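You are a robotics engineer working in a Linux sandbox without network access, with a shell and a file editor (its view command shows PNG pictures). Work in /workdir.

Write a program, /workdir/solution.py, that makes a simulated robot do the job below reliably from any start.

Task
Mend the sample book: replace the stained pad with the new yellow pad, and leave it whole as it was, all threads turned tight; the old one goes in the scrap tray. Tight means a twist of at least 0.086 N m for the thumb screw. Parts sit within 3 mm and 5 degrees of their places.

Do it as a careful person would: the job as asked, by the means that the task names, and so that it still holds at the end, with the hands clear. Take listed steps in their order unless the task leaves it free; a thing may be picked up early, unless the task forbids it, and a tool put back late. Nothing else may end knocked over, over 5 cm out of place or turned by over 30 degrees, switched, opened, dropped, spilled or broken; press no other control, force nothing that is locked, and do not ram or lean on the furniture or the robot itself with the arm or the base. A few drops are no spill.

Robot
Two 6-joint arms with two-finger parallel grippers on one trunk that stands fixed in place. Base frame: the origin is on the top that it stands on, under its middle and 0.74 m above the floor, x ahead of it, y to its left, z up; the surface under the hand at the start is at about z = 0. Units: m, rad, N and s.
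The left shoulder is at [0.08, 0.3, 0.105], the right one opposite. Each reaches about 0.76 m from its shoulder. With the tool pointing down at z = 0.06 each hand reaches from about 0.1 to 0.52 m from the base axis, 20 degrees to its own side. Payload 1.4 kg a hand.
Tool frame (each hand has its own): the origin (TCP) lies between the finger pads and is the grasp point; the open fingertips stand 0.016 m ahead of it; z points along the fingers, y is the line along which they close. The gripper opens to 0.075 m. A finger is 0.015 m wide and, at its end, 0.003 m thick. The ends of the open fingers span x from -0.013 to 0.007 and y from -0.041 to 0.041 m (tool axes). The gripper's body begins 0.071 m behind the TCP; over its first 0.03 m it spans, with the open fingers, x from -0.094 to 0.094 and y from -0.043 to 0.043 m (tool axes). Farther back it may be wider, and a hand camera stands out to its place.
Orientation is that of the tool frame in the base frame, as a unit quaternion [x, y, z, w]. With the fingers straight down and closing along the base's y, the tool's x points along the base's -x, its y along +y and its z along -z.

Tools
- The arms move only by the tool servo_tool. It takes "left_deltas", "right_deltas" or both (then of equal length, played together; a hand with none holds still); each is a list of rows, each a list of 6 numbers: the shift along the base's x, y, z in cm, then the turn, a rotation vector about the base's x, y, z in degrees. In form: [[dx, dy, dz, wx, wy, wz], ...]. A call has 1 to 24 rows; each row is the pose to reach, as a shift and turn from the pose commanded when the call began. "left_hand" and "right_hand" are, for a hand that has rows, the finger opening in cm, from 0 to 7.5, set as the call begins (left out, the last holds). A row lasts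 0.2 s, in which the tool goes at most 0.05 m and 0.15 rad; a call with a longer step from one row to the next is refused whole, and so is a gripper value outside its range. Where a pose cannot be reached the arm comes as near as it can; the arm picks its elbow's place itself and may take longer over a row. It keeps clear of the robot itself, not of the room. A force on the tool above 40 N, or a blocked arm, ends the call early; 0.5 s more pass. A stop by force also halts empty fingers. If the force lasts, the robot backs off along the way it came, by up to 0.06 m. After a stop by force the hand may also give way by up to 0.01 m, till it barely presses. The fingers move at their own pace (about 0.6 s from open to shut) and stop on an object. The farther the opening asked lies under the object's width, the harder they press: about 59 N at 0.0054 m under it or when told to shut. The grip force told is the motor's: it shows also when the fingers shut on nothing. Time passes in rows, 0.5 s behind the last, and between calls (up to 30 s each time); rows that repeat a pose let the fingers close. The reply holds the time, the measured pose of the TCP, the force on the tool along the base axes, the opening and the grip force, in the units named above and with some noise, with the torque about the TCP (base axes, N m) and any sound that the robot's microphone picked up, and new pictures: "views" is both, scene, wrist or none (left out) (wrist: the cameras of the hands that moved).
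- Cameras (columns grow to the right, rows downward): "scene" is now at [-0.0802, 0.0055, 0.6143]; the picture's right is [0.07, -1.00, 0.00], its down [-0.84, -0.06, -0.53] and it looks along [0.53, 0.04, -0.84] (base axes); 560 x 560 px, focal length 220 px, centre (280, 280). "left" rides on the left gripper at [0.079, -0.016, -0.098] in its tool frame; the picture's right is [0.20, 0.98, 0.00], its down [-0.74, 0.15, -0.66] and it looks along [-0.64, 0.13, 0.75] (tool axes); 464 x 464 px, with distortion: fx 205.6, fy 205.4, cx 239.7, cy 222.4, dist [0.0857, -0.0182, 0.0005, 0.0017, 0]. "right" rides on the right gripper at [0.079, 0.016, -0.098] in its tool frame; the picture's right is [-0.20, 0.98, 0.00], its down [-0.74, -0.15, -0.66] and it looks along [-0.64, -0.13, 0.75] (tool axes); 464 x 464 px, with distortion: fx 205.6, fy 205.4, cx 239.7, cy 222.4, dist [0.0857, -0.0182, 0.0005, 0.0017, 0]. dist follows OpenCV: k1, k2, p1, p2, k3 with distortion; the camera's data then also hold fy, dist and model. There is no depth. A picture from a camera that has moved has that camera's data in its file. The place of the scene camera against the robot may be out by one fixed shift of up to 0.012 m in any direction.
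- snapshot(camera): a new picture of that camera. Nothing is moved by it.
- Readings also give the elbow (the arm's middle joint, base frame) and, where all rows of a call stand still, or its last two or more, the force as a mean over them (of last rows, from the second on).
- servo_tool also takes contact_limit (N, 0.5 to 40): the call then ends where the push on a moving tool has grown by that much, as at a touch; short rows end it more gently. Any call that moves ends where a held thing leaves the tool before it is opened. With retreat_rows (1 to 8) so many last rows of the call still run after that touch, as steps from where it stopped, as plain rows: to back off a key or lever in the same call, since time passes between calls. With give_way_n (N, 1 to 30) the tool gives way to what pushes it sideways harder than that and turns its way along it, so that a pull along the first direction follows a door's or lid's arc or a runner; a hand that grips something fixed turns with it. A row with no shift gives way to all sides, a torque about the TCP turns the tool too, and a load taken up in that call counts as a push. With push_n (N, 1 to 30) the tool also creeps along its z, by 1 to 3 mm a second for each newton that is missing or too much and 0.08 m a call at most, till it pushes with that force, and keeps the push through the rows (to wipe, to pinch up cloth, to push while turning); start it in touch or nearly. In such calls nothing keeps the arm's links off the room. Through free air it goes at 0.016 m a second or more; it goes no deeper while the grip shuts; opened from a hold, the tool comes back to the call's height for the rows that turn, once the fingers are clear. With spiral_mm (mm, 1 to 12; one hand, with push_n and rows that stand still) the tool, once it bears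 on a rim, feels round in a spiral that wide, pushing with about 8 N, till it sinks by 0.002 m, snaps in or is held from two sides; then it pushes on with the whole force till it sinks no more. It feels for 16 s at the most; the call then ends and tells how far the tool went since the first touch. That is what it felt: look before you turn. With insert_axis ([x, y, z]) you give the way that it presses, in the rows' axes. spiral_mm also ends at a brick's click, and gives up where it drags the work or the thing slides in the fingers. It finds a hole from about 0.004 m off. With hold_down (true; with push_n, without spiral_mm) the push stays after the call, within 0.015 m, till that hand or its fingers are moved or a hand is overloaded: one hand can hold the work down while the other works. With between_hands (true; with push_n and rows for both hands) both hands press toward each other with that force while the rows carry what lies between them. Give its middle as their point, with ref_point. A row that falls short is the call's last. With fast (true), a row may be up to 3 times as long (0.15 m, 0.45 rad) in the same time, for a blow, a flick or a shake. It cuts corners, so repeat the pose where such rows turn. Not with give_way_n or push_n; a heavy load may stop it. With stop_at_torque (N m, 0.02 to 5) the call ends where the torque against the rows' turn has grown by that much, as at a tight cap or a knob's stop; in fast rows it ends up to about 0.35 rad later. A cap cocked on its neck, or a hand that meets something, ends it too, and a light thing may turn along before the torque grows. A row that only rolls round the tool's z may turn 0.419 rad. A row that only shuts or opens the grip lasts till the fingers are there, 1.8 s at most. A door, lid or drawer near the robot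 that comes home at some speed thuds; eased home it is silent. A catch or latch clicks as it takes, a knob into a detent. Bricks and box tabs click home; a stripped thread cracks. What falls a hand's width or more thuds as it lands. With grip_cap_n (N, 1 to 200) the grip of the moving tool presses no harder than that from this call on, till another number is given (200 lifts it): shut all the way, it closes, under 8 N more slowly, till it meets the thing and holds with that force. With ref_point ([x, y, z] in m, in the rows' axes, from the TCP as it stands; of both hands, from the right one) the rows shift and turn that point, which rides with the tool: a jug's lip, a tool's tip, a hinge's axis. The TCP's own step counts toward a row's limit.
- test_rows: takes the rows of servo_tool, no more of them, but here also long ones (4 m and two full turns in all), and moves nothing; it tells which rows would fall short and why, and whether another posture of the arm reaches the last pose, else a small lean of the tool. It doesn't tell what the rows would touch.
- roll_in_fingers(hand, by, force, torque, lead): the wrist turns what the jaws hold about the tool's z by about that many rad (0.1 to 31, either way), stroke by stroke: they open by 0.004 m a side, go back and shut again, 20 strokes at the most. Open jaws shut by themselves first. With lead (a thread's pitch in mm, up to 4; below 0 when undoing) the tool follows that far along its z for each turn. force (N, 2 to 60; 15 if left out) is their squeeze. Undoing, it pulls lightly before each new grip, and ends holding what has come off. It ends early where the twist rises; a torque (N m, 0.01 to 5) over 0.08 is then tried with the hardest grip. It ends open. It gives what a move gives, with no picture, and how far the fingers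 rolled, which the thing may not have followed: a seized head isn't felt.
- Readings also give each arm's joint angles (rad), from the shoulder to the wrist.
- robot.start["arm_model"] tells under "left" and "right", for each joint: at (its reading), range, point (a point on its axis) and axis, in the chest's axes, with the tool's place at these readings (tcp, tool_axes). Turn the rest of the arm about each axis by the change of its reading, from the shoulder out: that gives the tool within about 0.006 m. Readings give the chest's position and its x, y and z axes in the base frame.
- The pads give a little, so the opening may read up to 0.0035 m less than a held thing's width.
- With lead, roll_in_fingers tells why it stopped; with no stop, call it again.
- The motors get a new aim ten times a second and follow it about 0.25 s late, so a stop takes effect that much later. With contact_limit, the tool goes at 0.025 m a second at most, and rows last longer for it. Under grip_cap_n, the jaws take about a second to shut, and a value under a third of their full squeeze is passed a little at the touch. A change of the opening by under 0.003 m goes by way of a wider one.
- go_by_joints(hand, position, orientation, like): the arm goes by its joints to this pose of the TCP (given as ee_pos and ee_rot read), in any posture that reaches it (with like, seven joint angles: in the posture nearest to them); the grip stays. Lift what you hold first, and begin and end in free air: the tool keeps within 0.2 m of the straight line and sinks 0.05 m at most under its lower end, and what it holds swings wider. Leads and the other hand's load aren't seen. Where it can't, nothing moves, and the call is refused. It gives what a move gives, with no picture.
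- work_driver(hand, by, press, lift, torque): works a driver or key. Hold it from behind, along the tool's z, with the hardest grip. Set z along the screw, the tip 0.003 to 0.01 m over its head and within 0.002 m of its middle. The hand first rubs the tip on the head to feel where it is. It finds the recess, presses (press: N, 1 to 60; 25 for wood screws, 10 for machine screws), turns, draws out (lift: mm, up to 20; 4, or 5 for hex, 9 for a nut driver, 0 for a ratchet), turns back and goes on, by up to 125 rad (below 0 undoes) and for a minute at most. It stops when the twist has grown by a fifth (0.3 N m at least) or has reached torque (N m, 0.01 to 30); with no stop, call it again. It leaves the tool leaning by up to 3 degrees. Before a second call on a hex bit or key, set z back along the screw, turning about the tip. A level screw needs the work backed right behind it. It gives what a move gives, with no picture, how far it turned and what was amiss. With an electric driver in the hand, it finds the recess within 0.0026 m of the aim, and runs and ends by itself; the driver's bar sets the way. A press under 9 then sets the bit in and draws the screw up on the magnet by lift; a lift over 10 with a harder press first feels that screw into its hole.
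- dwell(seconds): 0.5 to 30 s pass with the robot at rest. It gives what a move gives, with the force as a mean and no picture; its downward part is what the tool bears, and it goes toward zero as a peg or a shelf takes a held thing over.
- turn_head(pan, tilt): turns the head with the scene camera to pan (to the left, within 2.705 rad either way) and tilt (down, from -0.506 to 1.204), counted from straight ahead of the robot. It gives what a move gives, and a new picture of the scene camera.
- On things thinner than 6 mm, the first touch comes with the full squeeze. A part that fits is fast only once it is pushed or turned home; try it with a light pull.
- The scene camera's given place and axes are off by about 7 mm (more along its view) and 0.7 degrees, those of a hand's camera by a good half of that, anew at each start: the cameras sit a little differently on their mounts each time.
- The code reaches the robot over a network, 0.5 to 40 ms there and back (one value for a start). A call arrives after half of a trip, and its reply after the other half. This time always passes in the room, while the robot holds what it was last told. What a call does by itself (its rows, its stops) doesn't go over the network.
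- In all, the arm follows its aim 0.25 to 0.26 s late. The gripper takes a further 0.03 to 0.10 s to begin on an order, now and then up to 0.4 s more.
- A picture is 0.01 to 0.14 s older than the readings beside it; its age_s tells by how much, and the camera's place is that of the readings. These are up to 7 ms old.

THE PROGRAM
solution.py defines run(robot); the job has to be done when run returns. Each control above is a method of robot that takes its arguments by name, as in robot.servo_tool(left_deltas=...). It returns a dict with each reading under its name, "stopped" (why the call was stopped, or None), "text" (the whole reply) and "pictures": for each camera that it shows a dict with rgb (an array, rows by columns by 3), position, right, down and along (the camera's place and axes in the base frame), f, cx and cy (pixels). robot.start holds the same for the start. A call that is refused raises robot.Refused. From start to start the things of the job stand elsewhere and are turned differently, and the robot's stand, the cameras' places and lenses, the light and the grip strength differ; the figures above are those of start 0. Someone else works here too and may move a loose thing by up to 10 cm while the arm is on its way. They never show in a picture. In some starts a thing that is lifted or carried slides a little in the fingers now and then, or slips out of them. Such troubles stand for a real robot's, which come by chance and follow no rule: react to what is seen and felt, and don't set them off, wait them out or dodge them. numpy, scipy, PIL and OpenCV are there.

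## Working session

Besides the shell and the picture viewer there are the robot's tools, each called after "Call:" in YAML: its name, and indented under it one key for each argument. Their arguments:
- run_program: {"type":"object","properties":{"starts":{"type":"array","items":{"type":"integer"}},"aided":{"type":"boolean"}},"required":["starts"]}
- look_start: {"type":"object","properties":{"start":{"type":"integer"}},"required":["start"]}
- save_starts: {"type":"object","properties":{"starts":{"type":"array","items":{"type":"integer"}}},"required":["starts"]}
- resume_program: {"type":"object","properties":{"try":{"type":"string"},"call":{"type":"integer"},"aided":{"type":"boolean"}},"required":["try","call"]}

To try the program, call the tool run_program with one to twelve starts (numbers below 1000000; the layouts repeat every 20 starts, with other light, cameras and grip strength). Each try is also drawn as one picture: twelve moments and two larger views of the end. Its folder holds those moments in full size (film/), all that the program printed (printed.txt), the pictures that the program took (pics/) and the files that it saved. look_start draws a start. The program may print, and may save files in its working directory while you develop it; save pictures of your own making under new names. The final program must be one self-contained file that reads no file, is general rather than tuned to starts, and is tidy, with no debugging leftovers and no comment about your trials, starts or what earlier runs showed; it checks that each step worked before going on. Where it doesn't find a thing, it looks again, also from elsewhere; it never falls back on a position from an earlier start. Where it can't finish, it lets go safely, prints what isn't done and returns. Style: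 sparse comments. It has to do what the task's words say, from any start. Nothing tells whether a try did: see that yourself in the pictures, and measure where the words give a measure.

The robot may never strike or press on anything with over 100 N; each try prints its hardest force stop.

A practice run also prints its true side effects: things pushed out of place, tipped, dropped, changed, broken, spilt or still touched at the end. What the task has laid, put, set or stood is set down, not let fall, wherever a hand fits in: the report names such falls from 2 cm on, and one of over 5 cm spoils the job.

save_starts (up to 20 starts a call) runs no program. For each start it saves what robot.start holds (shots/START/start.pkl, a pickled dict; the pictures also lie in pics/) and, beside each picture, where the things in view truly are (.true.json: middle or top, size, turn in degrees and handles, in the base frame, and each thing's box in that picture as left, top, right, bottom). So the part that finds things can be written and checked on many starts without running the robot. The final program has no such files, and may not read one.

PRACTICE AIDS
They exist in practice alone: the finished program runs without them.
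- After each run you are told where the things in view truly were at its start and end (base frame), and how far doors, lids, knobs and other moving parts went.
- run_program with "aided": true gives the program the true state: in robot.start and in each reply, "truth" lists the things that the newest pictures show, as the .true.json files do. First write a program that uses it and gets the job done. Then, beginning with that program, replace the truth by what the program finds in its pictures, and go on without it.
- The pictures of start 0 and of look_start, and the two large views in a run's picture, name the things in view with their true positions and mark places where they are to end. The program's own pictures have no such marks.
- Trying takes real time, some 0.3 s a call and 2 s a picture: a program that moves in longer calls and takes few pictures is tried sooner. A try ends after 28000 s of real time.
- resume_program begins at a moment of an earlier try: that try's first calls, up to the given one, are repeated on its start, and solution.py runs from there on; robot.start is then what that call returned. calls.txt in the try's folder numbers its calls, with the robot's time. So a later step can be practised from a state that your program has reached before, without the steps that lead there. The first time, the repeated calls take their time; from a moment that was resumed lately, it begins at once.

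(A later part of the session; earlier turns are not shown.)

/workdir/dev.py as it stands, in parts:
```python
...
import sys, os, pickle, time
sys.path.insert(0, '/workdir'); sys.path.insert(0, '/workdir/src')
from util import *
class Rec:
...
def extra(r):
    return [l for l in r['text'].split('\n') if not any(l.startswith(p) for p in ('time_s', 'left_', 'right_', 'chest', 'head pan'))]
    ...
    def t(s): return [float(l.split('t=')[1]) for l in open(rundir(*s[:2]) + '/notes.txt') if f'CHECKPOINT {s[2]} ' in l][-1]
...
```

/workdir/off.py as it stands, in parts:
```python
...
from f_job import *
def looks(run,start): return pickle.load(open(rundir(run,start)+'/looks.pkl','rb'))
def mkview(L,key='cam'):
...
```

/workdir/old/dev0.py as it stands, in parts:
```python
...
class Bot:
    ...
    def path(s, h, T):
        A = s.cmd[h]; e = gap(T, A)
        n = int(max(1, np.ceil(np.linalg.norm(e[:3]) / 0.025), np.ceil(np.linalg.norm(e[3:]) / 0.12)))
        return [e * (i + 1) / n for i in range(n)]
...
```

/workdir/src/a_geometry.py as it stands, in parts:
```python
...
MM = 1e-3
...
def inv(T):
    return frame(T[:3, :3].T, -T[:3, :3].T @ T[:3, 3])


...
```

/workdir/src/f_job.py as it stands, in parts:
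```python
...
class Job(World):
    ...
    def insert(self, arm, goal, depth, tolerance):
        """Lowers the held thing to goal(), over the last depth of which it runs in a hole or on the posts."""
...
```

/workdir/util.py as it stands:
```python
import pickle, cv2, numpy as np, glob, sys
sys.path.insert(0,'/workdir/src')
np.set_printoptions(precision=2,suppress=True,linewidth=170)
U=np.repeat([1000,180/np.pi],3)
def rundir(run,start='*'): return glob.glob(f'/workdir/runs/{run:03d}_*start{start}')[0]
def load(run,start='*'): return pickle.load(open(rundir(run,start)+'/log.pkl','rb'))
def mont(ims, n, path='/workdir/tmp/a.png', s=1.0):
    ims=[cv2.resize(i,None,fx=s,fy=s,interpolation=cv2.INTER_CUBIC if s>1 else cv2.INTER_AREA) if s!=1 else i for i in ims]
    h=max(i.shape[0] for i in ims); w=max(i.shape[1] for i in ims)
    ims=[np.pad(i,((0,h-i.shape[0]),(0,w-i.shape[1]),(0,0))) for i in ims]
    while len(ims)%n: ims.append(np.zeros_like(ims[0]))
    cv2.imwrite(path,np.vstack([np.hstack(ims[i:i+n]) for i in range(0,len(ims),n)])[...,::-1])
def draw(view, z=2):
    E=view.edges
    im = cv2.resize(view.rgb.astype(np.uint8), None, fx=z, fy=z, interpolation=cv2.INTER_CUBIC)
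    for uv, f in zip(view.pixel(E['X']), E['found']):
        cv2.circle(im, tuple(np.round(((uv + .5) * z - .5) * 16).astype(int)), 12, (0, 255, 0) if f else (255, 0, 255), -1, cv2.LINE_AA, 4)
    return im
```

```bash
cd /workdir && cat > tmp/e.py <<'E'
import sys; sys.path.insert(0,'/workdir')
from off import *
import collections
run=int(sys.argv[1]); H=dict(zip(range(8),[0,0,4.5,4.5,2,0,2.5,2.5])); C=collections.defaultdict(list)
for d in sorted(glob.glob(f'/workdir/runs/{run:03d}_*'),key=lambda s:int(s.split('start')[-1])):
    st=int(d.split('start')[-1]); LK=pickle.load(open(d+'/looks.pkl','rb')); prev=None; per=collections.defaultdict(list)
    for L in LK[8:]:
        names=[p[0] for p in L['post']]; tb=L['truth'][0]
        if not tb: continue
        off=np.array(tb[0])-[25,0,12]
        near=np.linalg.norm(L['tool'][:2,3])<.07
        if L['truth'][1] and near: per['book '+L['arm'][0]+' '+(L['held'] or '-')[-5:]].append(L['post'][1][1][:3,3]*1000-(np.array(L['truth'][1][0])-off)*[1,1,0])
        if L['held']:
            i=names.index(L['held']); t=L['truth'][i]
            if not t: continue
            true=np.array(t[0])-off; e=(L['post'][i][1]@[0,0,H[i]*MM,1])[:3]*1000-true
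            per[L['held'][-5:]+' '+L['arm'][0]+(' book' if near else ' away')].append(e)
            rel=(inv(L['tool'])@np.r_[true*MM,1])[:3]*1000
            if prev and prev[0]==L['held'] and np.linalg.norm(rel-prev[1])>2.2: print(st,L['n'],'slide',L['held'],(rel-prev[1]).round(1),'tilt',t[2],'est err',e.round(1),'seen %.2f'%L['post'][i][4])
            prev=(L['held'],rel)
        else: prev=None
    for k,v in per.items(): C[k].append(np.mean(v,0))
for k in sorted(C): v=np.array(C[k]); print(k.ljust(16),len(v),'mean',np.median(v,0),'sd',v.std(0))
E
python3 tmp/e.py 17; python3 - <<'E'
import sys; sys.path.insert(0,'/workdir')
from util import *
from dev import extra
for s in (0,11):
    for n,name,kw,r in load(17,s)[-4:]:
        h='right' if s==0 else 'left'
        print(s,n,name,r.get('time_s'),r.get(h+'_ee_pos'),r.get(h+'_gripper_width'),r.get(h+'_gripper_force'),[x[:150] for x in extra(r) if 'allow a turn' not in x and 'truth' not in x][:3],len(kw.get(h+'_deltas',[])))
E
```

```text
13 380 slide cover [-0.1  0.2  2.4] tilt 0 est err [-0.4  0.5  0.2] seen 0.73
book l -         12 mean [-0.19  0.13 -0.  ] sd [0.12 0.19 0.  ]
book l cover     12 mean [-0.26  0.11 -0.  ] sd [0.4  0.32 0.  ]
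book l screw     12 mean [-0.29  0.15 -0.07] sd [0.33 0.33 0.12]
book l w pad     11 mean [-0.03  0.09 -0.  ] sd [0.43 0.35 0.  ]
book r -         12 mean [-0.16  0.03 -0.  ] sd [0.29 0.15 0.  ]
book r d pad     12 mean [-0.43  0.03 -0.  ] sd [0.46 0.39 0.  ]
book r screw     5 mean [-0.6   0.15  0.05] sd [0.34 0.51 0.36]
cover l away     12 mean [-0.18  0.11 -0.01] sd [0.18 0.21 0.27]
cover l book     12 mean [-0.32  0.36  0.19] sd [0.13 0.17 0.3 ]
d pad r away     11 mean [-0.17  0.36  0.2 ] sd [0.23 0.24 0.18]
d pad r book     12 mean [-0.19  0.39  0.35] sd [0.3  0.32 0.38]
screw l away     12 mean [0.07 0.42 0.08] sd [0.15 0.24 0.36]
screw l book     12 mean [-0.27  0.16 -0.22] sd [0.46 0.22 1.14]
screw r away     5 mean [-0.15  0.31  0.01] sd [0.12 0.14 0.18]
screw r book     5 mean [-0.16 -0.09  0.12] sd [0.2  0.35 0.31]
w pad l away     11 mean [-0.39 -0.29  0.3 ] sd [0.22 0.34 0.32]
w pad l book     11 mean [-0.35  0.18  0.55] sd [0.17 0.15 0.27]
0 295 snapshot None None None None ['taken'] 0
0 296 servo_tool 492.8 [0.3343, 0.0257, 0.0764] 0.0515 22.1 [] 14
0 297 snapshot None None None None ['taken'] 0
0 298 servo_tool 496.5 [0.2953, -0.1363, 0.0726] 0.0404 0.1 ['stopped in row 14 (right hand): the held thing left the tool; the commanded pose is now the measured one'] 20
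11 330 servo_tool 577.0 [0.3149, 0.3501, 0.0675] 0.057 22.3 [] 20
11 331 servo_tool 578.5 [0.3161, 0.3505, 0.072] 0.057 21.8 [] 5
11 332 snapshot None None None None ['taken'] 0
11 333 servo_tool 581.5 [0.3056, 0.2538, 0.0696] 0.0335 0.0 ['stopped in row 11 (left hand): the held thing left the tool; the commanded pose is now the measured one'] 20
```

```bash
cd /workdir && ls && wc -l src/*.py *.py && cat src/a_geometry.py src/b_model.py
```

```text
__pycache__
dev.py
flow.py
off.py
old
pics
replay.py
runs
shots
solution.py
src
start0
tmp
util.py
   78 src/a_geometry.py
  138 src/b_model.py
  296 src/c_vision.py
  250 src/d_arm.py
   97 src/e_world.py
  358 src/f_job.py
   79 dev.py
   12 flow.py
   27 off.py
   58 replay.py
   21 solution.py
   18 util.py
 1432 total
"""Mends the sample book: screws out, cover off, stained pad to scrap, new pad on, cover on, screws tight.

All poses are 4x4 matrices in the frame of the work board: origin under the middle of the book, x toward the screws'
side, z up from the table. The hand cameras are fitted to a model of the board, which corrects the arms' readings.
"""
import cv2
import numpy as np
from scipy.linalg import block_diag
from scipy.spatial import ConvexHull
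from scipy.spatial.transform import Rotation

MM = 1e-3
DEG = np.pi / 180
UP = np.array([0., 0., 1.])


# ---------------------------------------------------------------- geometry

def rot(v):
    return cv2.Rodrigues(np.asarray(v, float))[0]


def frame(R=np.eye(3), p=(0, 0, 0)):
    T = np.eye(4)
    T[:3, :3], T[:3, 3] = R, p
    return T


def at(x, y, z, yaw=0.):
    """An upright pose, from millimetres and radians."""
    return frame(rot(UP * yaw), np.array([x, y, z]) * MM)


def inv(T):
    return frame(T[:3, :3].T, -T[:3, :3].T @ T[:3, 3])


def carry(T, X):
    return X @ T[:3, :3].T + T[:3, 3]


def gap(A, B):
    """The shift and turn that take B to A."""
    return np.r_[A[:3, 3] - B[:3, 3], Rotation.from_matrix(A[:3, :3] @ B[:3, :3].T).as_rotvec()]


def moved(T, d):
    return frame(rot(d[3:]) @ T[:3, :3], T[:3, 3] + d[:3])


def raised(T, dz):
    return frame(T[:3, :3], T[:3, 3] + UP * dz)


def heading(T):
    return np.arctan2(T[1, 0], T[0, 0])


def tilt(T):
    return np.arccos(np.clip(T[2, 2], -1, 1))


def pointing(yaw, lean=0.):
    """Fingers down, the camera looking toward yaw, the fingers leaning that way by lean."""
    return rot(UP * yaw) @ np.diag([-1., 1., -1.]) @ rot([0, -lean, 0])


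def lever(arm):
    """Carries a shift and turn about one point over to a point that lies arm from it."""
    A = np.eye(6)
    A[:3, 3:] = np.cross(np.eye(3), arm).T
    return A


def spread(shift, turn, axes=np.eye(3)):
    """Covariance of a pose from its deviations (mm, degrees) along the given axes."""
    R = np.kron(np.eye(2), axes)
    return R @ np.diag(np.r_[np.ones(3) * shift * MM, np.ones(3) * turn * DEG] ** 2 + 1e-11) @ R.T
from a_geometry import *
# ---------------------------------------------------------------- models of the things

COLOURS = dict(board=(170, 170, 168), table=(200, 155, 105), wood=(130, 88, 62), brass=(190, 150, 50),
               red=(150, 55, 50), label=(235, 230, 210), yellow=(225, 185, 85), green=(55, 110, 50),
               blue=(45, 80, 125), tray=(50, 50, 52), bore=(45, 28, 18), punch=(105, 82, 30),
               hand=(45, 45, 45), air=(110, 110, 110))
STUFF = {name: i for i, name in enumerate(COLOURS)}


def shade(rgb):
    """Two colour ratios and a little brightness, so that shadows count for little."""
    g = np.log(np.asarray(rgb, np.float32) + 6)
    return np.stack([g[..., 0] - g[..., 1], g[..., 1] - g[..., 2], 0.25 * g.mean(-1)], -1)


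SHADES = shade(list(COLOURS.values()))


class Solid:
    """A convex piece, from its corners in mm; trust weighs its edges in a fit."""

    def __init__(self, corners, stuff, trust=1.):
        v = np.array(corners, float) * MM
        hull = ConvexHull(v)
        self.planes, face = np.unique(hull.equations.round(7), axis=0, return_inverse=True)
        self.stuff, self.trust, self.corners = STUFF[stuff], trust, v
        edges = [(v[np.delete(tri, k)], (face[i], face[j]))
                 for i, (tri, near) in enumerate(zip(hull.simplices, hull.neighbors))
                 for k, j in enumerate(near) if i < j and face[i] != face[j]]
        self.ends, self.sides = map(np.array, zip(*edges))
        run = self.ends[:, 1] - self.ends[:, 0]
        count = np.ceil(np.linalg.norm(run, axis=1) / MM).clip(1, 400 if trust else 1).astype(int)
        self.edge = np.repeat(np.arange(len(count)), count)
        self.runs = (run / count[:, None])[self.edge]
        self.points = self.ends[self.edge, 0] + self.runs * (np.concatenate([*map(np.arange, count)])[:, None] + 0.5)
        self.mid = (v.min(0) + v.max(0)) / 2
        self.radius = np.linalg.norm(v - self.mid, axis=1).max()
        self.group = self.edge if len(self.planes) < 10 else (self.points - self.mid > 0) @ [1, 2, 0]

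    def hit(self, eye, rays):
        depth, face = np.full(len(rays), np.inf), np.zeros(len(rays), int)
        c = self.mid - eye
        near = np.flatnonzero(c @ c - (rays @ c) ** 2 < self.radius ** 2)
        rate = rays[near] @ self.planes[:, :3].T
        rate[np.abs(rate) < 1e-12] = 1e-12
        t = -(self.planes[:, :3] @ eye + self.planes[:, 3]) / rate
        enter = np.where(rate < 0, t, -np.inf)
        first = enter.max(1)
        ok = (first > 0) & (first <= np.where(rate > 0, t, np.inf).min(1))
        depth[near[ok]], face[near] = first[ok], enter.argmax(1)
        return depth, face


def box(x, y, dx, dy, z0, z1, stuff, trust=1.):
    return Solid([(x + a * dx / 2, y + b * dy / 2, z) for a in (-1, 1) for b in (-1, 1) for z in (z0, z1)],
                 stuff, trust)


def disc(x, y, width, z0, z1, stuff, trust=1., sides=16):
    turns = np.arange(sides) * 2 * np.pi / sides
    return Solid([(x + width / 2 * np.cos(a), y + width / 2 * np.sin(a), z) for a in turns for z in (z0, z1)],
                 stuff, trust)


class Body:
    """Solids that move together. cov is how far its pose may be off; seen is the share of its edges last found."""

    def __init__(self, name, solids, pose=np.eye(4), width=0., height=0., slip=(1.5, 0.3, 1, 0.5, 2, 0.5)):
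        self.name, self.solids, self.pose, self.cov, self.slip = name, solids, pose, None, slip
        self.width, self.height = width * MM, height * MM
        self.holder, self.seat, self.seen, self.shown = None, None, 0., 0


POSTS = [(15, 55), (15, -55)]
PARKING = [(110, 24), (110, -24)]
RESTS = [(-60, 225), (30, 225), (120, 225), (40, -225), (130, -225)]
BOARD_TOP, REST_TOP, BLOCK_TOP, GREEN_TOP, PAD_TOP, POST_TOP, COVER_TOP, TRAY_FLOOR = 12, 20, 24, 34, 43, 46, 47, 16
SHANK, HEAD_TOP = 8, 13


def make_board():
    solids = [box(0, 0, 1600, 2000, -20, 0, 'table', 0), box(25, 0, 300, 680, 0, BOARD_TOP, 'board'),
              box(110, 0, 32, 90, BOARD_TOP, BLOCK_TOP, 'wood')]
    solids += [box(x, y + side, 68, 10, BOARD_TOP, 19.8, 'wood') for x, y in RESTS for side in (-35, 35)]
    solids += [disc(x, y, 6.2, 23, 24.02, 'bore') for x, y in PARKING]
    for a in (-1, 1):
        for b in (-1, 1):
            solids += [box(a * 33.9, b * 75.3, 7.4, 32.6, BOARD_TOP, 16.7, 'brass', 0.25),
                       box(a * 25.8, b * 87.9, 23.6, 7.4, BOARD_TOP, 16.7, 'brass', 0.25)]
    return Body('work board', solids)


def make_book():
    solids = [box(0, 0, 58, 166, BOARD_TOP, 16, 'red', 0.1), box(0, 0, 52, 160, 16, 25, 'blue', 0.1),
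              box(0, 0, 52, 160, 25, GREEN_TOP, 'green')]
    return Body('book', solids + [disc(x, y, 6, GREEN_TOP, POST_TOP, 'brass', 0.5) for x, y in POSTS])


def make_pad(name, pose):
    solids = [box(0, 0, 52, 160, 0, 9, 'yellow')] + [disc(x, y, 8.2, 8.9, 9.02, 'punch') for x, y in POSTS]
    return Body(name, solids, pose, 52, 9)


def make_cover(pose):
    solids = [box(0, 0, 58, 166, 0, 4, 'red'), box(-10, 0, 22.4, 100.6, 3, 4.05, 'label', 1.5)]
    return Body('cover', solids, pose, 58, 4)


def make_screw(name, pose):
    solids = [disc(0, 0, 21.7, 3.3, HEAD_TOP, 'brass', sides=36), disc(0, 0, 10, 0, 3.3, 'brass', 0),
              disc(0, 0, 4, -SHANK, 0, 'brass', 0)]
    return Body(name, solids, pose, 22, HEAD_TOP, slip=(0.4, 0.05, 0.1, 0, 0.3, 0))


def make_tray(pose):
    rim = [(41, 100), (47.5, 93.5), (47.5, -93.5), (41, -100), (-41, -100), (-47.5, -93.5), (-47.5, 93.5), (-41, 100)]
    walls = [Solid([(x - np.sign(x) * inset, y - np.sign(y) * inset, z) for x, y in ends
                    for inset, z in ((0, 22), (3, 22), (5.5, 0), (8.5, 0))], 'tray', 0.2)
             for ends in zip(rim, rim[1:] + rim[:1])]
    return Body('scrap tray', walls + [box(0, 0, 80, 185, 0, TRAY_FLOOR - BOARD_TOP, 'tray', 0)], pose, 95, 22)


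def make_hand(tool, opening, slack):
    """What the gripper hides from view, grown by slack (mm)."""
    tip = [(5, 17, 2.6), (-8, 17, 2.6), (6.6, -13, 6.5), (-31, -13, 6.5)]
    root = tip[2:] + [(8, -42, 17.2), (-50, -42, 17.2), (9, -72, 31), (-75, -72, 31)]
    solids = [Solid([(x + np.sign(x) * slack, side * (opening / MM / 2 + y), z + slack)
                     for x, z, thick in part for y in (-slack, thick + slack)], 'hand', 0)
              for part in (tip, root) for side in (-1, 1)]
    solids += [box(-38, 0, 104, 96, -260, -58, 'hand', 0)]
    return Body('hand', solids, tool)


# Edges of a finger as its camera sees them (tool axes, mm, y from the gripping face) and the points taken on each.
FINGER_EDGES = [((7.86, 17.09, -42), (6.52, 6.41, -12.91), 12), ((6.52, 6.41, -12.91), (4.8, 2.49, 16.86), 12),
                ((4.8, 0, 16.86), (-7.92, 0, 16.86), 4), ((-7.92, 0, 16.86), (-26.56, 0, -8), 8),
                ((-26.56, 0, -8), (-46.74, 0, -38), 8)]
```

```bash
cd /workdir && cat src/c_vision.py src/d_arm.py
```

```text
from b_model import *
# ---------------------------------------------------------------- seeing

# how far an edge is sought, and the misfit that counts as usual (px), stage by stage
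NEAR = ((3, 0.8), (2, 0.5), (1.5, 0.35))
WIDE = ((8, 3), (5, 1.5)) + NEAR
FAR = ((24, 6), (20, 5), (12, 3)) + WIDE


class View:
    def __init__(self, picture):
        self.rgb = picture['rgb'].astype(np.float32)
        self.shade = shade(cv2.GaussianBlur(self.rgb, (0, 0), 0.8))
        self.size = np.array(self.rgb.shape[1::-1])
        self.f = np.array([picture['f'], picture.get('fy', picture['f'])])
        self.centre = np.array([picture['cx'], picture['cy']]) - 0.5
        self.dist = np.array(picture.get('dist', np.zeros(5)), float)
        axes = np.array([picture['right'], picture['down'], picture['along']]).T
        self.pose = self.told = frame(Rotation.from_matrix(axes).as_matrix(), picture['position'])

    def bend(self, p):
        k1, k2, p1, p2, k3 = self.dist
        x, y = p[..., 0], p[..., 1]
        r = np.minimum(x * x + y * y, 3.5)
        g = 1 + r * (k1 + r * (k2 + r * k3))
        return np.stack([x * g + 2 * p1 * x * y + p2 * (r + 2 * x * x),
                         y * g + p1 * (r + 2 * y * y) + 2 * p2 * x * y], -1)

    def pixel(self, X):
        Y = (X - self.pose[:3, 3]) @ self.pose[:3, :3]
        return self.bend(Y[..., :2] / np.maximum(Y[..., 2:], 1e-3)) * self.f + self.centre

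    def ray(self, uv):
        want = (uv - self.centre) / self.f
        p = want.copy()
        for _ in range(8):
            p += 0.9 * (want - self.bend(p))
        d = np.concatenate([p, np.ones_like(p[..., :1])], -1) @ self.pose[:3, :3].T
        return d / np.linalg.norm(d, axis=-1, keepdims=True)

    def inside(self, uv, rim=4):
        return ((uv > rim) & (uv < self.size - 1 - rim)).all(-1)

    def normals(self, X, along):
        t = self.pixel(X + 0.01 * along) - self.pixel(X)
        return t[:, ::-1] * [-1, 1] / (np.linalg.norm(t, axis=1)[:, None] + 1e-12)


def sample(image, uv):
    n = uv.size // 2
    grid = np.zeros((n // 1000 + 1, 1000, 2), np.float32)
    grid.reshape(-1, 2)[:n] = uv.reshape(-1, 2)
    out = cv2.remap(image, grid, None, cv2.INTER_LINEAR, borderMode=cv2.BORDER_REPLICATE)
    return out.reshape(-1, 3)[:n].reshape(*uv.shape[:-1], 3)


def pick(edges, which):
    return {key: value[which] for key, value in edges.items()}


def cast(view, bodies, uv):
    """Depth, stuff and surface normal of the model at these pixels."""
    rays = view.ray(uv.reshape(-1, 2))
    depth, stuff, facing = np.full(len(rays), np.inf), np.full(len(rays), -1), np.zeros((len(rays), 3))
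    for body in bodies:
        R = body.pose[:3, :3]
        eye, local = carry(inv(body.pose), view.pose[:3, 3]), rays @ R
        for solid in body.solids:
            t, face = solid.hit(eye, local)
            m = t < depth
            depth[m], stuff[m], facing[m] = t[m], solid.stuff, solid.planes[face[m], :3] @ R.T
    shape = uv.shape[:-1]
    return depth.reshape(shape), stuff.reshape(shape), facing.reshape(*shape, 3)


def outline(view, bodies, wanted, step=3., margin=2.5):
    """Points on the visible outlines of the wanted bodies, step pixels apart, with the stuff expected on either side."""
    parts = []
    for k, body in enumerate(wanted):
        eye = carry(inv(body.pose), view.pose[:3, 3])
        for solid in (s for s in body.solids if s.trust):
            front = (solid.planes[:, :3] @ eye + solid.planes[:, 3] > 0)[solid.sides]
            m = (front.sum(1) == 1)[solid.edge]
            parts.append((carry(body.pose, solid.points[m]), solid.runs[m] @ body.pose[:3, :3].T,
                          np.full(m.sum(), k), np.full(m.sum(), solid.trust), np.full(m.sum(), solid.stuff),
                          40 * len(parts) + solid.group[m]))
    E = dict(zip(('X', 'along', 'body', 'trust', 'own', 'edge'), map(np.concatenate, zip(*parts))))
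    E['uv'] = view.pixel(E['X'])
    E = pick(E, view.inside(E['uv'], 6) & ((E['X'] - view.pose[:3, 3]) @ view.pose[:3, 2] > 0.02))
    way = np.linalg.norm(view.pixel(E['X'] + E['along']) - E['uv'], axis=1).cumsum()
    E = pick(E, np.diff(way // step, prepend=0) > 0)
    E['n'] = view.normals(E['X'], E['along'])
    across = np.array([-margin, -0.3, 0.3, margin])[:, None]
    depth, stuff, facing = cast(view, bodies, E['uv'][:, None] + across * E['n'][:, None])
    E['sides'] = stuff[:, 1:3]
    E['clean'] = ((facing[:, [0, 3]] * facing[:, [1, 2]]).sum(-1) > 0.7).all(1)
    ok = (stuff[:, 0] == stuff[:, 1]) & (stuff[:, 2] == stuff[:, 3]) & (stuff[:, 1] != stuff[:, 2])
    nearer = np.linalg.norm(E['X'] - view.pose[:3, 3], axis=1)[:, None] - depth[:, 1:3]
    ok &= (nearer < np.where(E['sides'] == E['own'][:, None], 12, 3) * MM).all(1)
    ok &= (E['sides'] == E['own'][:, None]).any(1) & ((stuff >= 0) & (stuff != STUFF['hand'])).all(1)
    return pick(E, ok)


def seek(view, E, reach):
    """How far along its normal each edge point is found in the picture (px), and how clearly."""
    tangent = E['n'][:, None, ::-1] * [1, -1]
    want = SHADES[E['sides'][:, 1]] - SHADES[E['sides'][:, 0]]
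    want /= (want ** 2).sum(1)[:, None]

    def profile(offsets):
        uv = E['uv'][:, None] + offsets[..., None] * E['n'][:, None]
        return sum(sample(view.rgb, uv + k * tangent) for k in (-1, 0, 1)) / 3

    s = np.arange(-reach - 1.5, reach + 1.51, 0.5)
    level = (shade(profile(s[None])) * want[:, None]).sum(-1)
    rise = (level[:, 6:] - level[:, :-6]).clip(0, 1)
    best = (rise * np.exp(-0.5 * (s[3:-3] / (reach + 1)) ** 2)).argmax(1)
    offset, rise = s[3:-3][best], rise[np.arange(len(best)), best]
    if reach > 3:
        return offset, rise * (rise > 0.3)
    for _ in range(3):
        rgb = profile(offset[:, None] + np.arange(-2.5, 2.51, 0.5))
        light = rgb ** 2.2
        a, b = light[:, :2].mean(1)[:, None], light[:, -2:].mean(1)[:, None]
        mix = ((light - a) * (b - a)).sum(-1) / (((b - a) ** 2).sum(-1) + 1e-6)
        step = (0.5 - mix[:, 1:-1]).sum(1) * 0.5
        offset = offset + step.clip(-1, 1)
    a, b = rgb[:, :2].mean(1), rgb[:, -2:].mean(1)
    good = (((shade(b) - shade(a)) * want).sum(1) > 0.3) & (np.abs(step) < 0.3)
    good &= (np.abs(mix - 0.5).max(1) < 1) & (np.abs(offset) < reach + 0.5)
    return offset, good * (np.linalg.norm(b - a, axis=1) / 50).clip(0, 1) * np.where(E['clean'], 1, 0.4)


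def slopes(view, E, pivot):
    """Change of each edge point along its normal for a small shift, and turn about pivot, of what it lies on."""
    G = np.stack([((view.pixel(E['X'] + 1e-5 * a) - E['uv']) * E['n']).sum(1) / 1e-5 for a in np.eye(3)], 1)
    return np.hstack([G, np.cross(E['X'] - pivot, G)])


def solve(J, r, weight, info, pull, scale):
    """Robust least squares with a prior; gives the step, its covariance and what is left."""
    d = np.zeros(J.shape[1])
    for k in np.geomspace(4, 1, 8):
        Jw = J.T * (weight / (1 + ((r - J @ d) / (scale * k)) ** 2) ** 2 / (2 * scale) ** 2)
        H = Jw @ J + info
        d = np.linalg.solve(H, Jw @ r + info @ pull)
    return d, np.linalg.inv(H), r - J @ d


def agreement(view, E, uv, normals):
    """How well the colours beside the edge points would suit the model if the points lay at uv."""
    want = SHADES[E['sides'][:, 1]] - SHADES[E['sides'][:, 0]]
    got = sample(view.shade, uv + 2 * normals) - sample(view.shade, uv - 2 * normals)
    return ((1 - ((got - want) ** 2).sum(-1) / (want ** 2).sum(1)).clip(0, 1) * view.inside(uv)).mean(-1)


def thin(E, most):
    return pick(E, slice(None, None, len(E['X']) // most + 1))


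def swing_camera(view, bodies, wanted, turn):
    """Tries turns of the camera up to this angle and keeps the one that suits the picture best."""
    E = thin(outline(view, bodies, wanted, 6), 300)
    if len(E['X']) < 10:
        return
    eye, R = view.pose[:3, 3], view.pose[:3, :3]
    steps = np.arange(-turn, turn + 1e-6, 0.015)
    turns = [rot(R @ [a, b, c]) for a in steps for b in steps for c in np.arange(-0.6 * turn, 0.61 * turn, 0.03)]
    score = agreement(view, E, view.pixel((E['X'] - eye) @ np.array(turns) + eye), E['n'])
    view.pose = frame(turns[score.argmax()] @ R, eye)


def fit(view, cov, bodies, wanted, riding=(), swing=0., stages=WIDE):
    """Fits the camera, and those wanted bodies that have a covariance, to the picture.

    riding are the bodies that move with the camera. Returns how well the result suits the picture."""
    loose = [b for b in wanted if b.cov is not None]
    start, priors = view.pose, [b.pose for b in loose]
    links = np.eye(6 + 6 * len(loose))
    for i, b in enumerate(loose):
        if b.holder in loose:
            k = loose.index(b.holder)
            links[6 * i + 6:6 * i + 12, 6 * k + 6:6 * k + 12] = lever(b.pose[:3, 3] - b.holder.pose[:3, 3])
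    info = np.linalg.inv(links @ block_diag(cov, *[b.cov for b in loose]) @ links.T)

    def ride(before):
        step = view.pose @ inv(before)
        for b in riding:
            b.pose = step @ b.pose
        priors[:] = [step @ p if b in riding else p for b, p in zip(loose, priors)]

    if swing:
        swing_camera(view, bodies, [b for b in wanted if b not in riding], swing)
        ride(start)
    for reach, scale in stages:
        E = outline(view, bodies, wanted, 5 if reach > 2 else 3, 0.7 * reach if reach > 8 else 2.5)
        r, weight = seek(view, E, reach)
        alike = np.bincount(E['edge'], weight, 1)[E['edge']]
        J = np.zeros((len(r), len(info)))
        J[:, :6] = -slopes(view, E, view.pose[:3, 3]) * ~np.array([b in riding for b in wanted])[E['body'], None]
        for i, b in enumerate(loose):
            m = E['body'] == wanted.index(b)
            J[m, 6 * i + 6:6 * i + 12] = slopes(view, pick(E, m), b.pose[:3, 3])
        pull = np.concatenate([gap(start, view.pose)] + [gap(p, b.pose) for p, b in zip(priors, loose)])
        d, post, left = solve(J, r, 2 * weight * E['trust'] / (1 + alike / max(4, 2 * reach)), info, pull, scale)
        for i, b in enumerate(loose):
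            b.pose = moved(b.pose, d[6 * i + 6:6 * i + 12])
        before, view.pose = view.pose, moved(view.pose, d[:6])
        ride(before)
    E['found'] = (weight > 0) & (np.abs(left) < 1)
    E['left'] = left
    for k, b in enumerate(wanted):
        m = E['body'] == k
        b.shown, b.seen = m.sum(), E['found'][m].sum() / max(m.sum(), 1)
    view.edges, view.cov = E, post[:6, :6]
    merit = (weight > 0) * E['trust'] / (1 + (left / 0.6) ** 2) / (1 + np.bincount(E['edge'], minlength=1)[E['edge']] / 8)
    return merit.sum() - 0.25 * (pull - d) @ info @ (pull - d)


def best_fit(view, bodies, wanted, riding, ways):
    """Fits in each way (handicap, covariance, swing, stages), keeps the best result and tells which that was."""
    def state():
        return [dict(vars(x)) for x in (view, *bodies)]

    def restore(saved):
        for x, values in zip((view, *bodies), saved):
            vars(x).update(values)

    start, merits, states = state(), [], []
    for handicap, cov, swing, stages in ways:
        restore(start)
        merits.append(fit(view, cov, bodies, wanted, riding, swing, stages) - handicap)
        states.append(state())
    restore(states[np.argmax(merits)])
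    view.merits = merits
    return np.argmax(merits)


def finger_edges(view, opening):
    X, along = [], []
    for side in (-1, 1):
        for a, b, n in FINGER_EDGES:
            a, b = ((np.array(p) * MM + [0, opening / 2, 0]) * [1, side, 1] for p in (a, b))
            X.append(a + (np.arange(n)[:, None] + 1) / (n + 1) * (b - a))
            along.append(np.tile(side * (b - a), (n, 1)))
    X, along = np.vstack(X), np.vstack(along)
    return dict(X=X, uv=view.pixel(X), n=view.normals(X, along), clean=np.ones(len(X), bool),
                sides=np.tile([STUFF['hand'], STUFF['air']], (len(X), 1)))


def find_mount(shots, told):
    """The hand camera's true pose in the tool frame, from pictures of the empty fingers and their openings."""
    poses = [view.pose for view, _ in shots]
    shifts = np.mgrid[-18:19, -18:19].reshape(2, -1).T
    score = 0
    for view, opening in shots:
        view.pose = told
        E = finger_edges(view, opening)
        uv = E['uv'] + shifts[:, None]
        rise = sample(view.shade, uv + 1.5 * E['n']) - sample(view.shade, uv - 1.5 * E['n'])
        score = score + rise[..., 2].clip(-0.1, 0.12).mean(1)
    mount = told @ frame(p=np.r_[-shifts[score.argmax()] * 0.125 / view.f, 0])
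    info = np.zeros((7, 7))
    info[:6, :6], info[6, 6] = np.linalg.inv(spread(3.5, 0.3)), 0.15 ** -2
    for reach, scale in ((5, 2), (4, 1.5), (3, 1), (2, 0.5), (2, 0.3), (1.5, 0.25)):
        parts = []
        for view, opening in shots:
            view.pose = mount
            E = finger_edges(view, opening)
            parts.append((np.c_[-slopes(view, E, mount[:3, 3]), np.ones(len(E['X']))], *seek(view, E, reach)))
        J, r, weight = map(np.concatenate, zip(*parts))
        d, _, left = solve(J, r, weight, info, np.r_[gap(told, mount), 0], scale)
        mount = moved(mount, d[:6])
    for (view, _), pose in zip(shots, poses):
        view.pose = pose
    return mount, np.mean((weight > 0) & (np.abs(left) < 0.6))


def sweep(view, backdrop, bodies, poses, shifts):
    """Tries the bodies at each pose with each shift; gives (score, pose) of the best shift for each pose."""
    keep, found = [b.pose for b in bodies], []
    for pose in poses:
        for b, p in zip(bodies, keep):
            b.pose = pose @ inv(keep[0]) @ p
        E = thin(outline(view, backdrop + bodies, bodies, 3), 150)
        if len(E['X']) > 5:
            score = agreement(view, E, view.pixel(E['X'] + shifts[:, None]), E['n'])
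            found.append((score.max(), frame(p=shifts[score.argmax()]) @ pose))
    for b, p in zip(bodies, keep):
        b.pose = p
    return sorted(found, key=lambda f: -f[0])


def grid(dx, dy, step):
    x, y = np.meshgrid(np.arange(-dx, dx + 1e-6, step), np.arange(-dy, dy + 1e-6, step))
    return np.c_[x.ravel(), y.ravel(), np.zeros(x.size)] * MM
from c_vision import *
# ---------------------------------------------------------------- moving

JOINTS = [0, 1, 3, 4, 5, 6]
FRICTION = np.array([6, 19, 16, 10, 10, 12]) * 1e-3     # rad by which each joint trails its command
PULSE = np.array([7, 32, 22, 10, 14, 14]) * 1e-3       # rad of a one-row pulse at which each joint breaks loose
COARSE = np.array([250, 200, 500, 60, 60, 60])          # per rad: how much rather the other joints make a correction
PLAY = 0.003                                            # rad of backlash to either side, at a guess
TIP = 17 * MM
OFFSETS, FOOTING, SAG, BACKLASH, MOUNT = slice(0, 6), slice(6, 12), slice(12, 16), slice(16, 22), slice(22, 28)


class Trouble(Exception):
    pass


class Chain:
    """The arm's kinematics as the motors read them, in the base frame."""

    def __init__(self, start, hand):
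        model = start['arm_model'][hand]
        chest = frame(np.array(start['chest axes']).T, start['chest position'])
        self.rest = np.array(model['at'])[JOINTS]
        self.low, self.high = np.array(model['range'])[JOINTS].T
        self.points = carry(chest, np.array(model['point'])[JOINTS])
        axes = np.array(model['axis'])[JOINTS] @ chest[:3, :3].T
        self.axes = axes / np.linalg.norm(axes, axis=1)[:, None]
        self.tool = chest @ frame(Rotation.from_matrix(np.array(model['tool_axes']).T).as_matrix(), model['tcp'])

    def forward(self, q):
        T, axes, points = np.eye(4), np.zeros((6, 3)), np.zeros((6, 3))
        for j, (axis, point, turn) in enumerate(zip(self.axes, self.points, q - self.rest)):
            axes[j], points[j] = T[:3, :3] @ axis, carry(T, point)
            R = rot(axis * turn)
            T = T @ frame(R, point - R @ point)
        T = T @ self.tool
        return T, np.vstack([np.cross(axes, T[:3, 3] - points).T, axes.T])

    def margin(self, q):
        return -1. if q is None else min((q - self.low).min(), (self.high - q).min())


class Arm:
    """One arm. error holds what pictures have taught about it, in the parts that the slices above name."""

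    def __init__(self, job, name):
        self.job, self.name, self.side = job, name, 1 if name == 'left' else -1
        self.chain = Chain(job.robot.start, name)
        self.q = self.held = self.grip = None
        self.away = True
        self.route, self.shots = [], []
        self.pulse, self.bias, self.slack = np.array([PULSE, PULSE]), np.zeros(6), np.zeros(6)
        self.read(job.robot.start)
        self.anchor()
        self.rest_load = self.load(*self.chain.forward(self.q))
        self.finger_mount = inv(self.told) @ View(job.robot.start['pictures'][name]).told
        mount = spread(0.3, 0.35)
        mount[:3, :3] += np.outer(self.finger_mount[:3, 3], self.finger_mount[:3, 3]) * 0.012 ** 2
        self.error = np.zeros(28)
        self.error[BACKLASH.start] = PLAY
        self.cov = block_diag(np.diag((np.array([1.2, 1.5, 1.5, 2, 2, 2.5]) * DEG) ** 2),
                              spread([12, 12, 3], [0.7, 0.7, 0]), np.diag([0.05, 0.1, 0.3, 0.3]) ** 2,
                              np.diag([0.6, 0.3, 0.3, 0.3, 0.3, 0.3]) ** 2 * PLAY ** 2, mount)

    def read(self, reply):
        self.told = frame(Rotation.from_quat(reply[self.name + '_ee_rot']).as_matrix(), reply[self.name + '_ee_pos'])
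        self.opening = reply[self.name + '_gripper_width']
        self.twist = reply[self.name + '_ft_torque'][2]
        q = np.array(reply[self.name + '_joint angles'])[JOINTS]
        T, J = self.chain.forward(q)
        w = np.repeat([1e4, 1.2e3], 3)
        q = q + np.linalg.lstsq(np.vstack([J * w[:, None], 2e3 * np.eye(6)]),
                                np.r_[gap(self.told, T) * w, np.zeros(6)], rcond=None)[0]
        if self.q is not None:
            step = np.abs(q - self.q)
            for a, b in zip([self.q, *self.route], [*self.route, q]):
                self.slack = (self.slack + (b - a) / PLAY).clip(-1, 1)
            self.cov[:6, :6] += np.diag((np.minimum(step, 0.002) * (step > 0.0008) + 0.008 * step) ** 2)
        self.q, self.route = q, []

    def anchor(self):
        """Takes the commanded pose to be where the arm stands, as after a call that moved it by itself."""
        self.aim = self.chain.forward(self.q)[0]

    @staticmethod
    def load(T, J):
        return (J[2] + np.cross(J[3:].T, T[:3, :3] @ [-0.04, 0, -0.11])[:, 2])[1:5]

    def model(self, q):
        """True tool pose at these readings, with its derivatives by the joints and by the error terms."""
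        load = self.load(*self.chain.forward(q)) - self.rest_load
        sag = np.r_[0, load * self.error[SAG], 0]
        T, J = self.chain.forward(q + self.error[OFFSETS] + sag - self.slack * self.error[BACKLASH])
        shoulder = frame(p=self.chain.points[0])
        footing = moved(self.job.base @ shoulder, self.error[FOOTING])
        T, J = footing @ inv(shoulder) @ T, np.kron(np.eye(2), footing[:3, :3]) @ J
        return T, J, np.hstack([J, lever(T[:3, 3] - footing[:3, 3]), J[:, 1:5] * load, -J * self.slack])

    @property
    def mount(self):
        return moved(np.eye(4), self.error[MOUNT]) @ self.finger_mount

    @property
    def tool(self):
        return self.model(self.q)[0]

    def joints_for(self, T, q=None):
        q = np.array(self.chain.rest if q is None else q)
        for _ in range(30):
            now, J, _ = self.model(q)
            miss = gap(T, now)
            if np.abs(miss).max() < 2e-5:
                return q
            d = np.linalg.solve(J.T @ J + 1e-6 * np.eye(6), J.T @ miss)
            q += d * min(1, 0.5 / np.abs(d).max())
        return None

    def margin(self, T):
        return self.chain.margin(self.joints_for(T))

    def bearing(self, point):
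        d = point - carry(self.job.base, self.chain.points[0])
        return np.arctan2(d[1], d[0])

    def eased(self, T, q=None, margin=0.035):
        """Joints for T, leaning the tool outward as far as the reach asks for."""
        axis = rot(UP * self.bearing(T[:3, 3])) @ [0, -1, 0]
        for lean in np.arange(0, 30, 1.5) * DEG:
            found = self.joints_for(frame(rot(axis * lean) @ T[:3, :3], T[:3, 3]), q)
            if self.chain.margin(found) >= margin:
                return found
        raise Trouble(f'the {self.name} arm cannot reach its goal')

    def play(self, path, opening=None, **options):
        """Commands these joint positions in turn, as rows of servo_tool."""
        poses, pace = [self.aim], 3 if options.get('fast') else 1
        for q in path:
            T = self.chain.forward(np.clip(q + self.bias, self.chain.low + 0.004, self.chain.high - 0.004))[0]
            before, d = poses[-1], gap(T, poses[-1])
            n = int(max(np.linalg.norm(d[:3]) / 0.045, np.linalg.norm(d[3:]) / 0.14) / pace) + 1
            poses += [moved(before, d * (k + 1) / n) for k in range(n)]
        if opening is not None:
            options[self.name + '_hand'] = round(float(np.clip(opening * 100, 0, 7.5)), 2)
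        for i in range(1, len(poses), 20):
            part = poses[i:i + 20]
            options[self.name + '_deltas'] = [(gap(T, self.aim) * np.repeat([100, 1 / DEG], 3)).tolist() for T in part]
            reply = self.job.call('servo_tool', **options)
            self.aim = part[-1]
            if reply['stopped'] or 'short by' in reply['text']:
                self.anchor()
            if reply['stopped']:
                raise Trouble(f"the {self.name} arm was stopped: {reply['stopped']}")
        return reply

    def follow(self, path, **options):
        """Goes along a joint path, leading each joint by its friction."""
        path = np.array([self.q, *path])
        lead = 0.8 * FRICTION * np.tanh(np.diff(path, axis=0) / 0.0015)
        rows, self.route = path[1:] + lead, list(path[1:-2])
        return self.play([*rows, rows[-1], path[-1]], **options)

    def line(self, T, speed=0.02):
        """A joint path that takes the tool straight to T, at about speed (m a row)."""
        start, end = self.tool, self.eased(T)
        length = max(np.linalg.norm(T[:3, 3] - start[:3, 3]), 0.2 * np.abs(end - self.q).max())
        n = int(1.5 * length / speed) + 2
        path = [self.q]
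        for t in (1 - np.cos(np.pi * np.arange(1, n) / n)) / 2:
            R = self.model(self.q + t * (end - self.q))[0][:3, :3]
            path.append(self.eased(frame(R, start[:3, 3] + t * (T[:3, 3] - start[:3, 3])), path[-1], 0.01))
        return path[1:] + [end]

    def glide(self, T, speed=0.02, **options):
        """Goes straight to T through free air, and learns from where it lands how the arm sags."""
        path = self.line(T, speed)
        went = np.abs(path[-1] - self.q) > 0.01
        reply = self.follow(path, **options)
        self.bias += 0.25 * went * (path[-1] - self.q).clip(-0.015, 0.015)
        return reply

    def trim(self, T, tolerance, offset=np.eye(4), tries=12):
        """Brings the frame at offset from the tool to T by short pulses; tolerance is in mm and degrees."""
        weight = 1 / (np.array(tolerance) * np.repeat([MM, DEG], 3))
        for _ in range(tries):
            tool, J, _ = self.model(self.q)
            miss = gap(T, tool @ offset) * weight
            if np.abs(miss).max() < 1:
                return True
            J = lever(tool[:3, :3] @ offset[:3, 3]) @ J * weight[:, None]
            free = np.ones(6, bool)
            for _ in range(3):
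                A = J * free
                step = np.linalg.solve(A.T @ A + np.diag((COARSE * 0.3) ** 2), A.T @ miss)
                ahead = np.where(step > 0, self.chain.high - self.q, self.q - self.chain.low)
                free &= (np.linalg.norm(J * step, axis=0) > 0.4) & (np.abs(step) > PULSE / 25) & (ahead > 0.02)
            if not free.any():
                break
            before, way, size = self.q, np.sign(step) * free, np.abs(step).clip(0, 0.02)
            which = (way > 0).astype(int), np.arange(6)
            self.play([before + way * (self.pulse[which] + 1.2 * size), before + way * size])
            went = (self.q - before) * way
            self.pulse[which] += free * np.where(went < 0.0005, 0.15 * PULSE, 0.5 * (size - went).clip(-0.01, 0.004))
            self.pulse = self.pulse.clip(0.3 * PULSE, 2 * PULSE)
        return False

    def press(self, depth):
        """Lowers the tool by the shoulder alone, which keeps it from straying sideways."""
        shoulder = np.eye(6)[1] / -self.model(self.q)[1][2, 1]
        lead = np.sign(shoulder * depth) * FRICTION
        steps = np.linspace(0, depth, int(abs(depth) / (1.5 * MM)) + 2)
        self.play([self.q + lead + shoulder * d for d in [*steps, depth, depth]])

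    def rise(self, lift, speed=0.005):
        """Lifts the tool straight up by at least this much."""
        goal = raised(self.tool, lift)
        if lift > 4 * MM:
            self.glide(goal, speed)
        for extra in range(3):
            short = goal[2, 3] - self.tool[2, 3]
            if short > MM:
                self.press(-short - extra * MM)

    def fingers(self, opening, **options):
        """Opens or shuts the fingers where the arm stands, and waits until they are there."""
        options[self.name + '_hand'] = round(float(min(opening * 100, 7.5)), 2)
        options[self.name + '_deltas'] = [[0] * 6]
        for _ in range(4):
            reply = self.job.call('servo_tool', **options)
            if reply['stopped']:
                self.anchor()
            if self.opening > min(opening, 0.075) - 2 * MM if opening else reply[self.name + '_gripper_force'] > 15:
                return

    def camera(self):
        """Expected pose of the hand's camera, and how it depends on the error terms."""
        T, _, G = self.model(self.q)
        return T @ self.mount, lever(T[:3, :3] @ self.mount[:3, 3]) @ np.hstack([G, np.kron(np.eye(2), T[:3, :3])])

    def unsettled(self):
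        """The covariance of the error terms if something unforeseen has happened to the arm or the board."""
        return self.cov + np.diag(np.r_[np.array([0, 0, 0, 0.5, 0.5, 0.5]) * DEG, np.full(3, 2.5 * MM), np.zeros(19)] ** 2)

    def learn(self, pose, cov):
        """Takes in a fitted camera pose."""
        for _ in range(2):
            expected, G = self.camera()
            S = G @ self.cov @ G.T + 1e-10 * np.eye(6)
            K = self.cov @ G.T @ np.linalg.inv(S)
            self.error = self.error + K @ gap(pose, expected)
        self.cov = self.cov - K @ (S - cov) @ K.T
```

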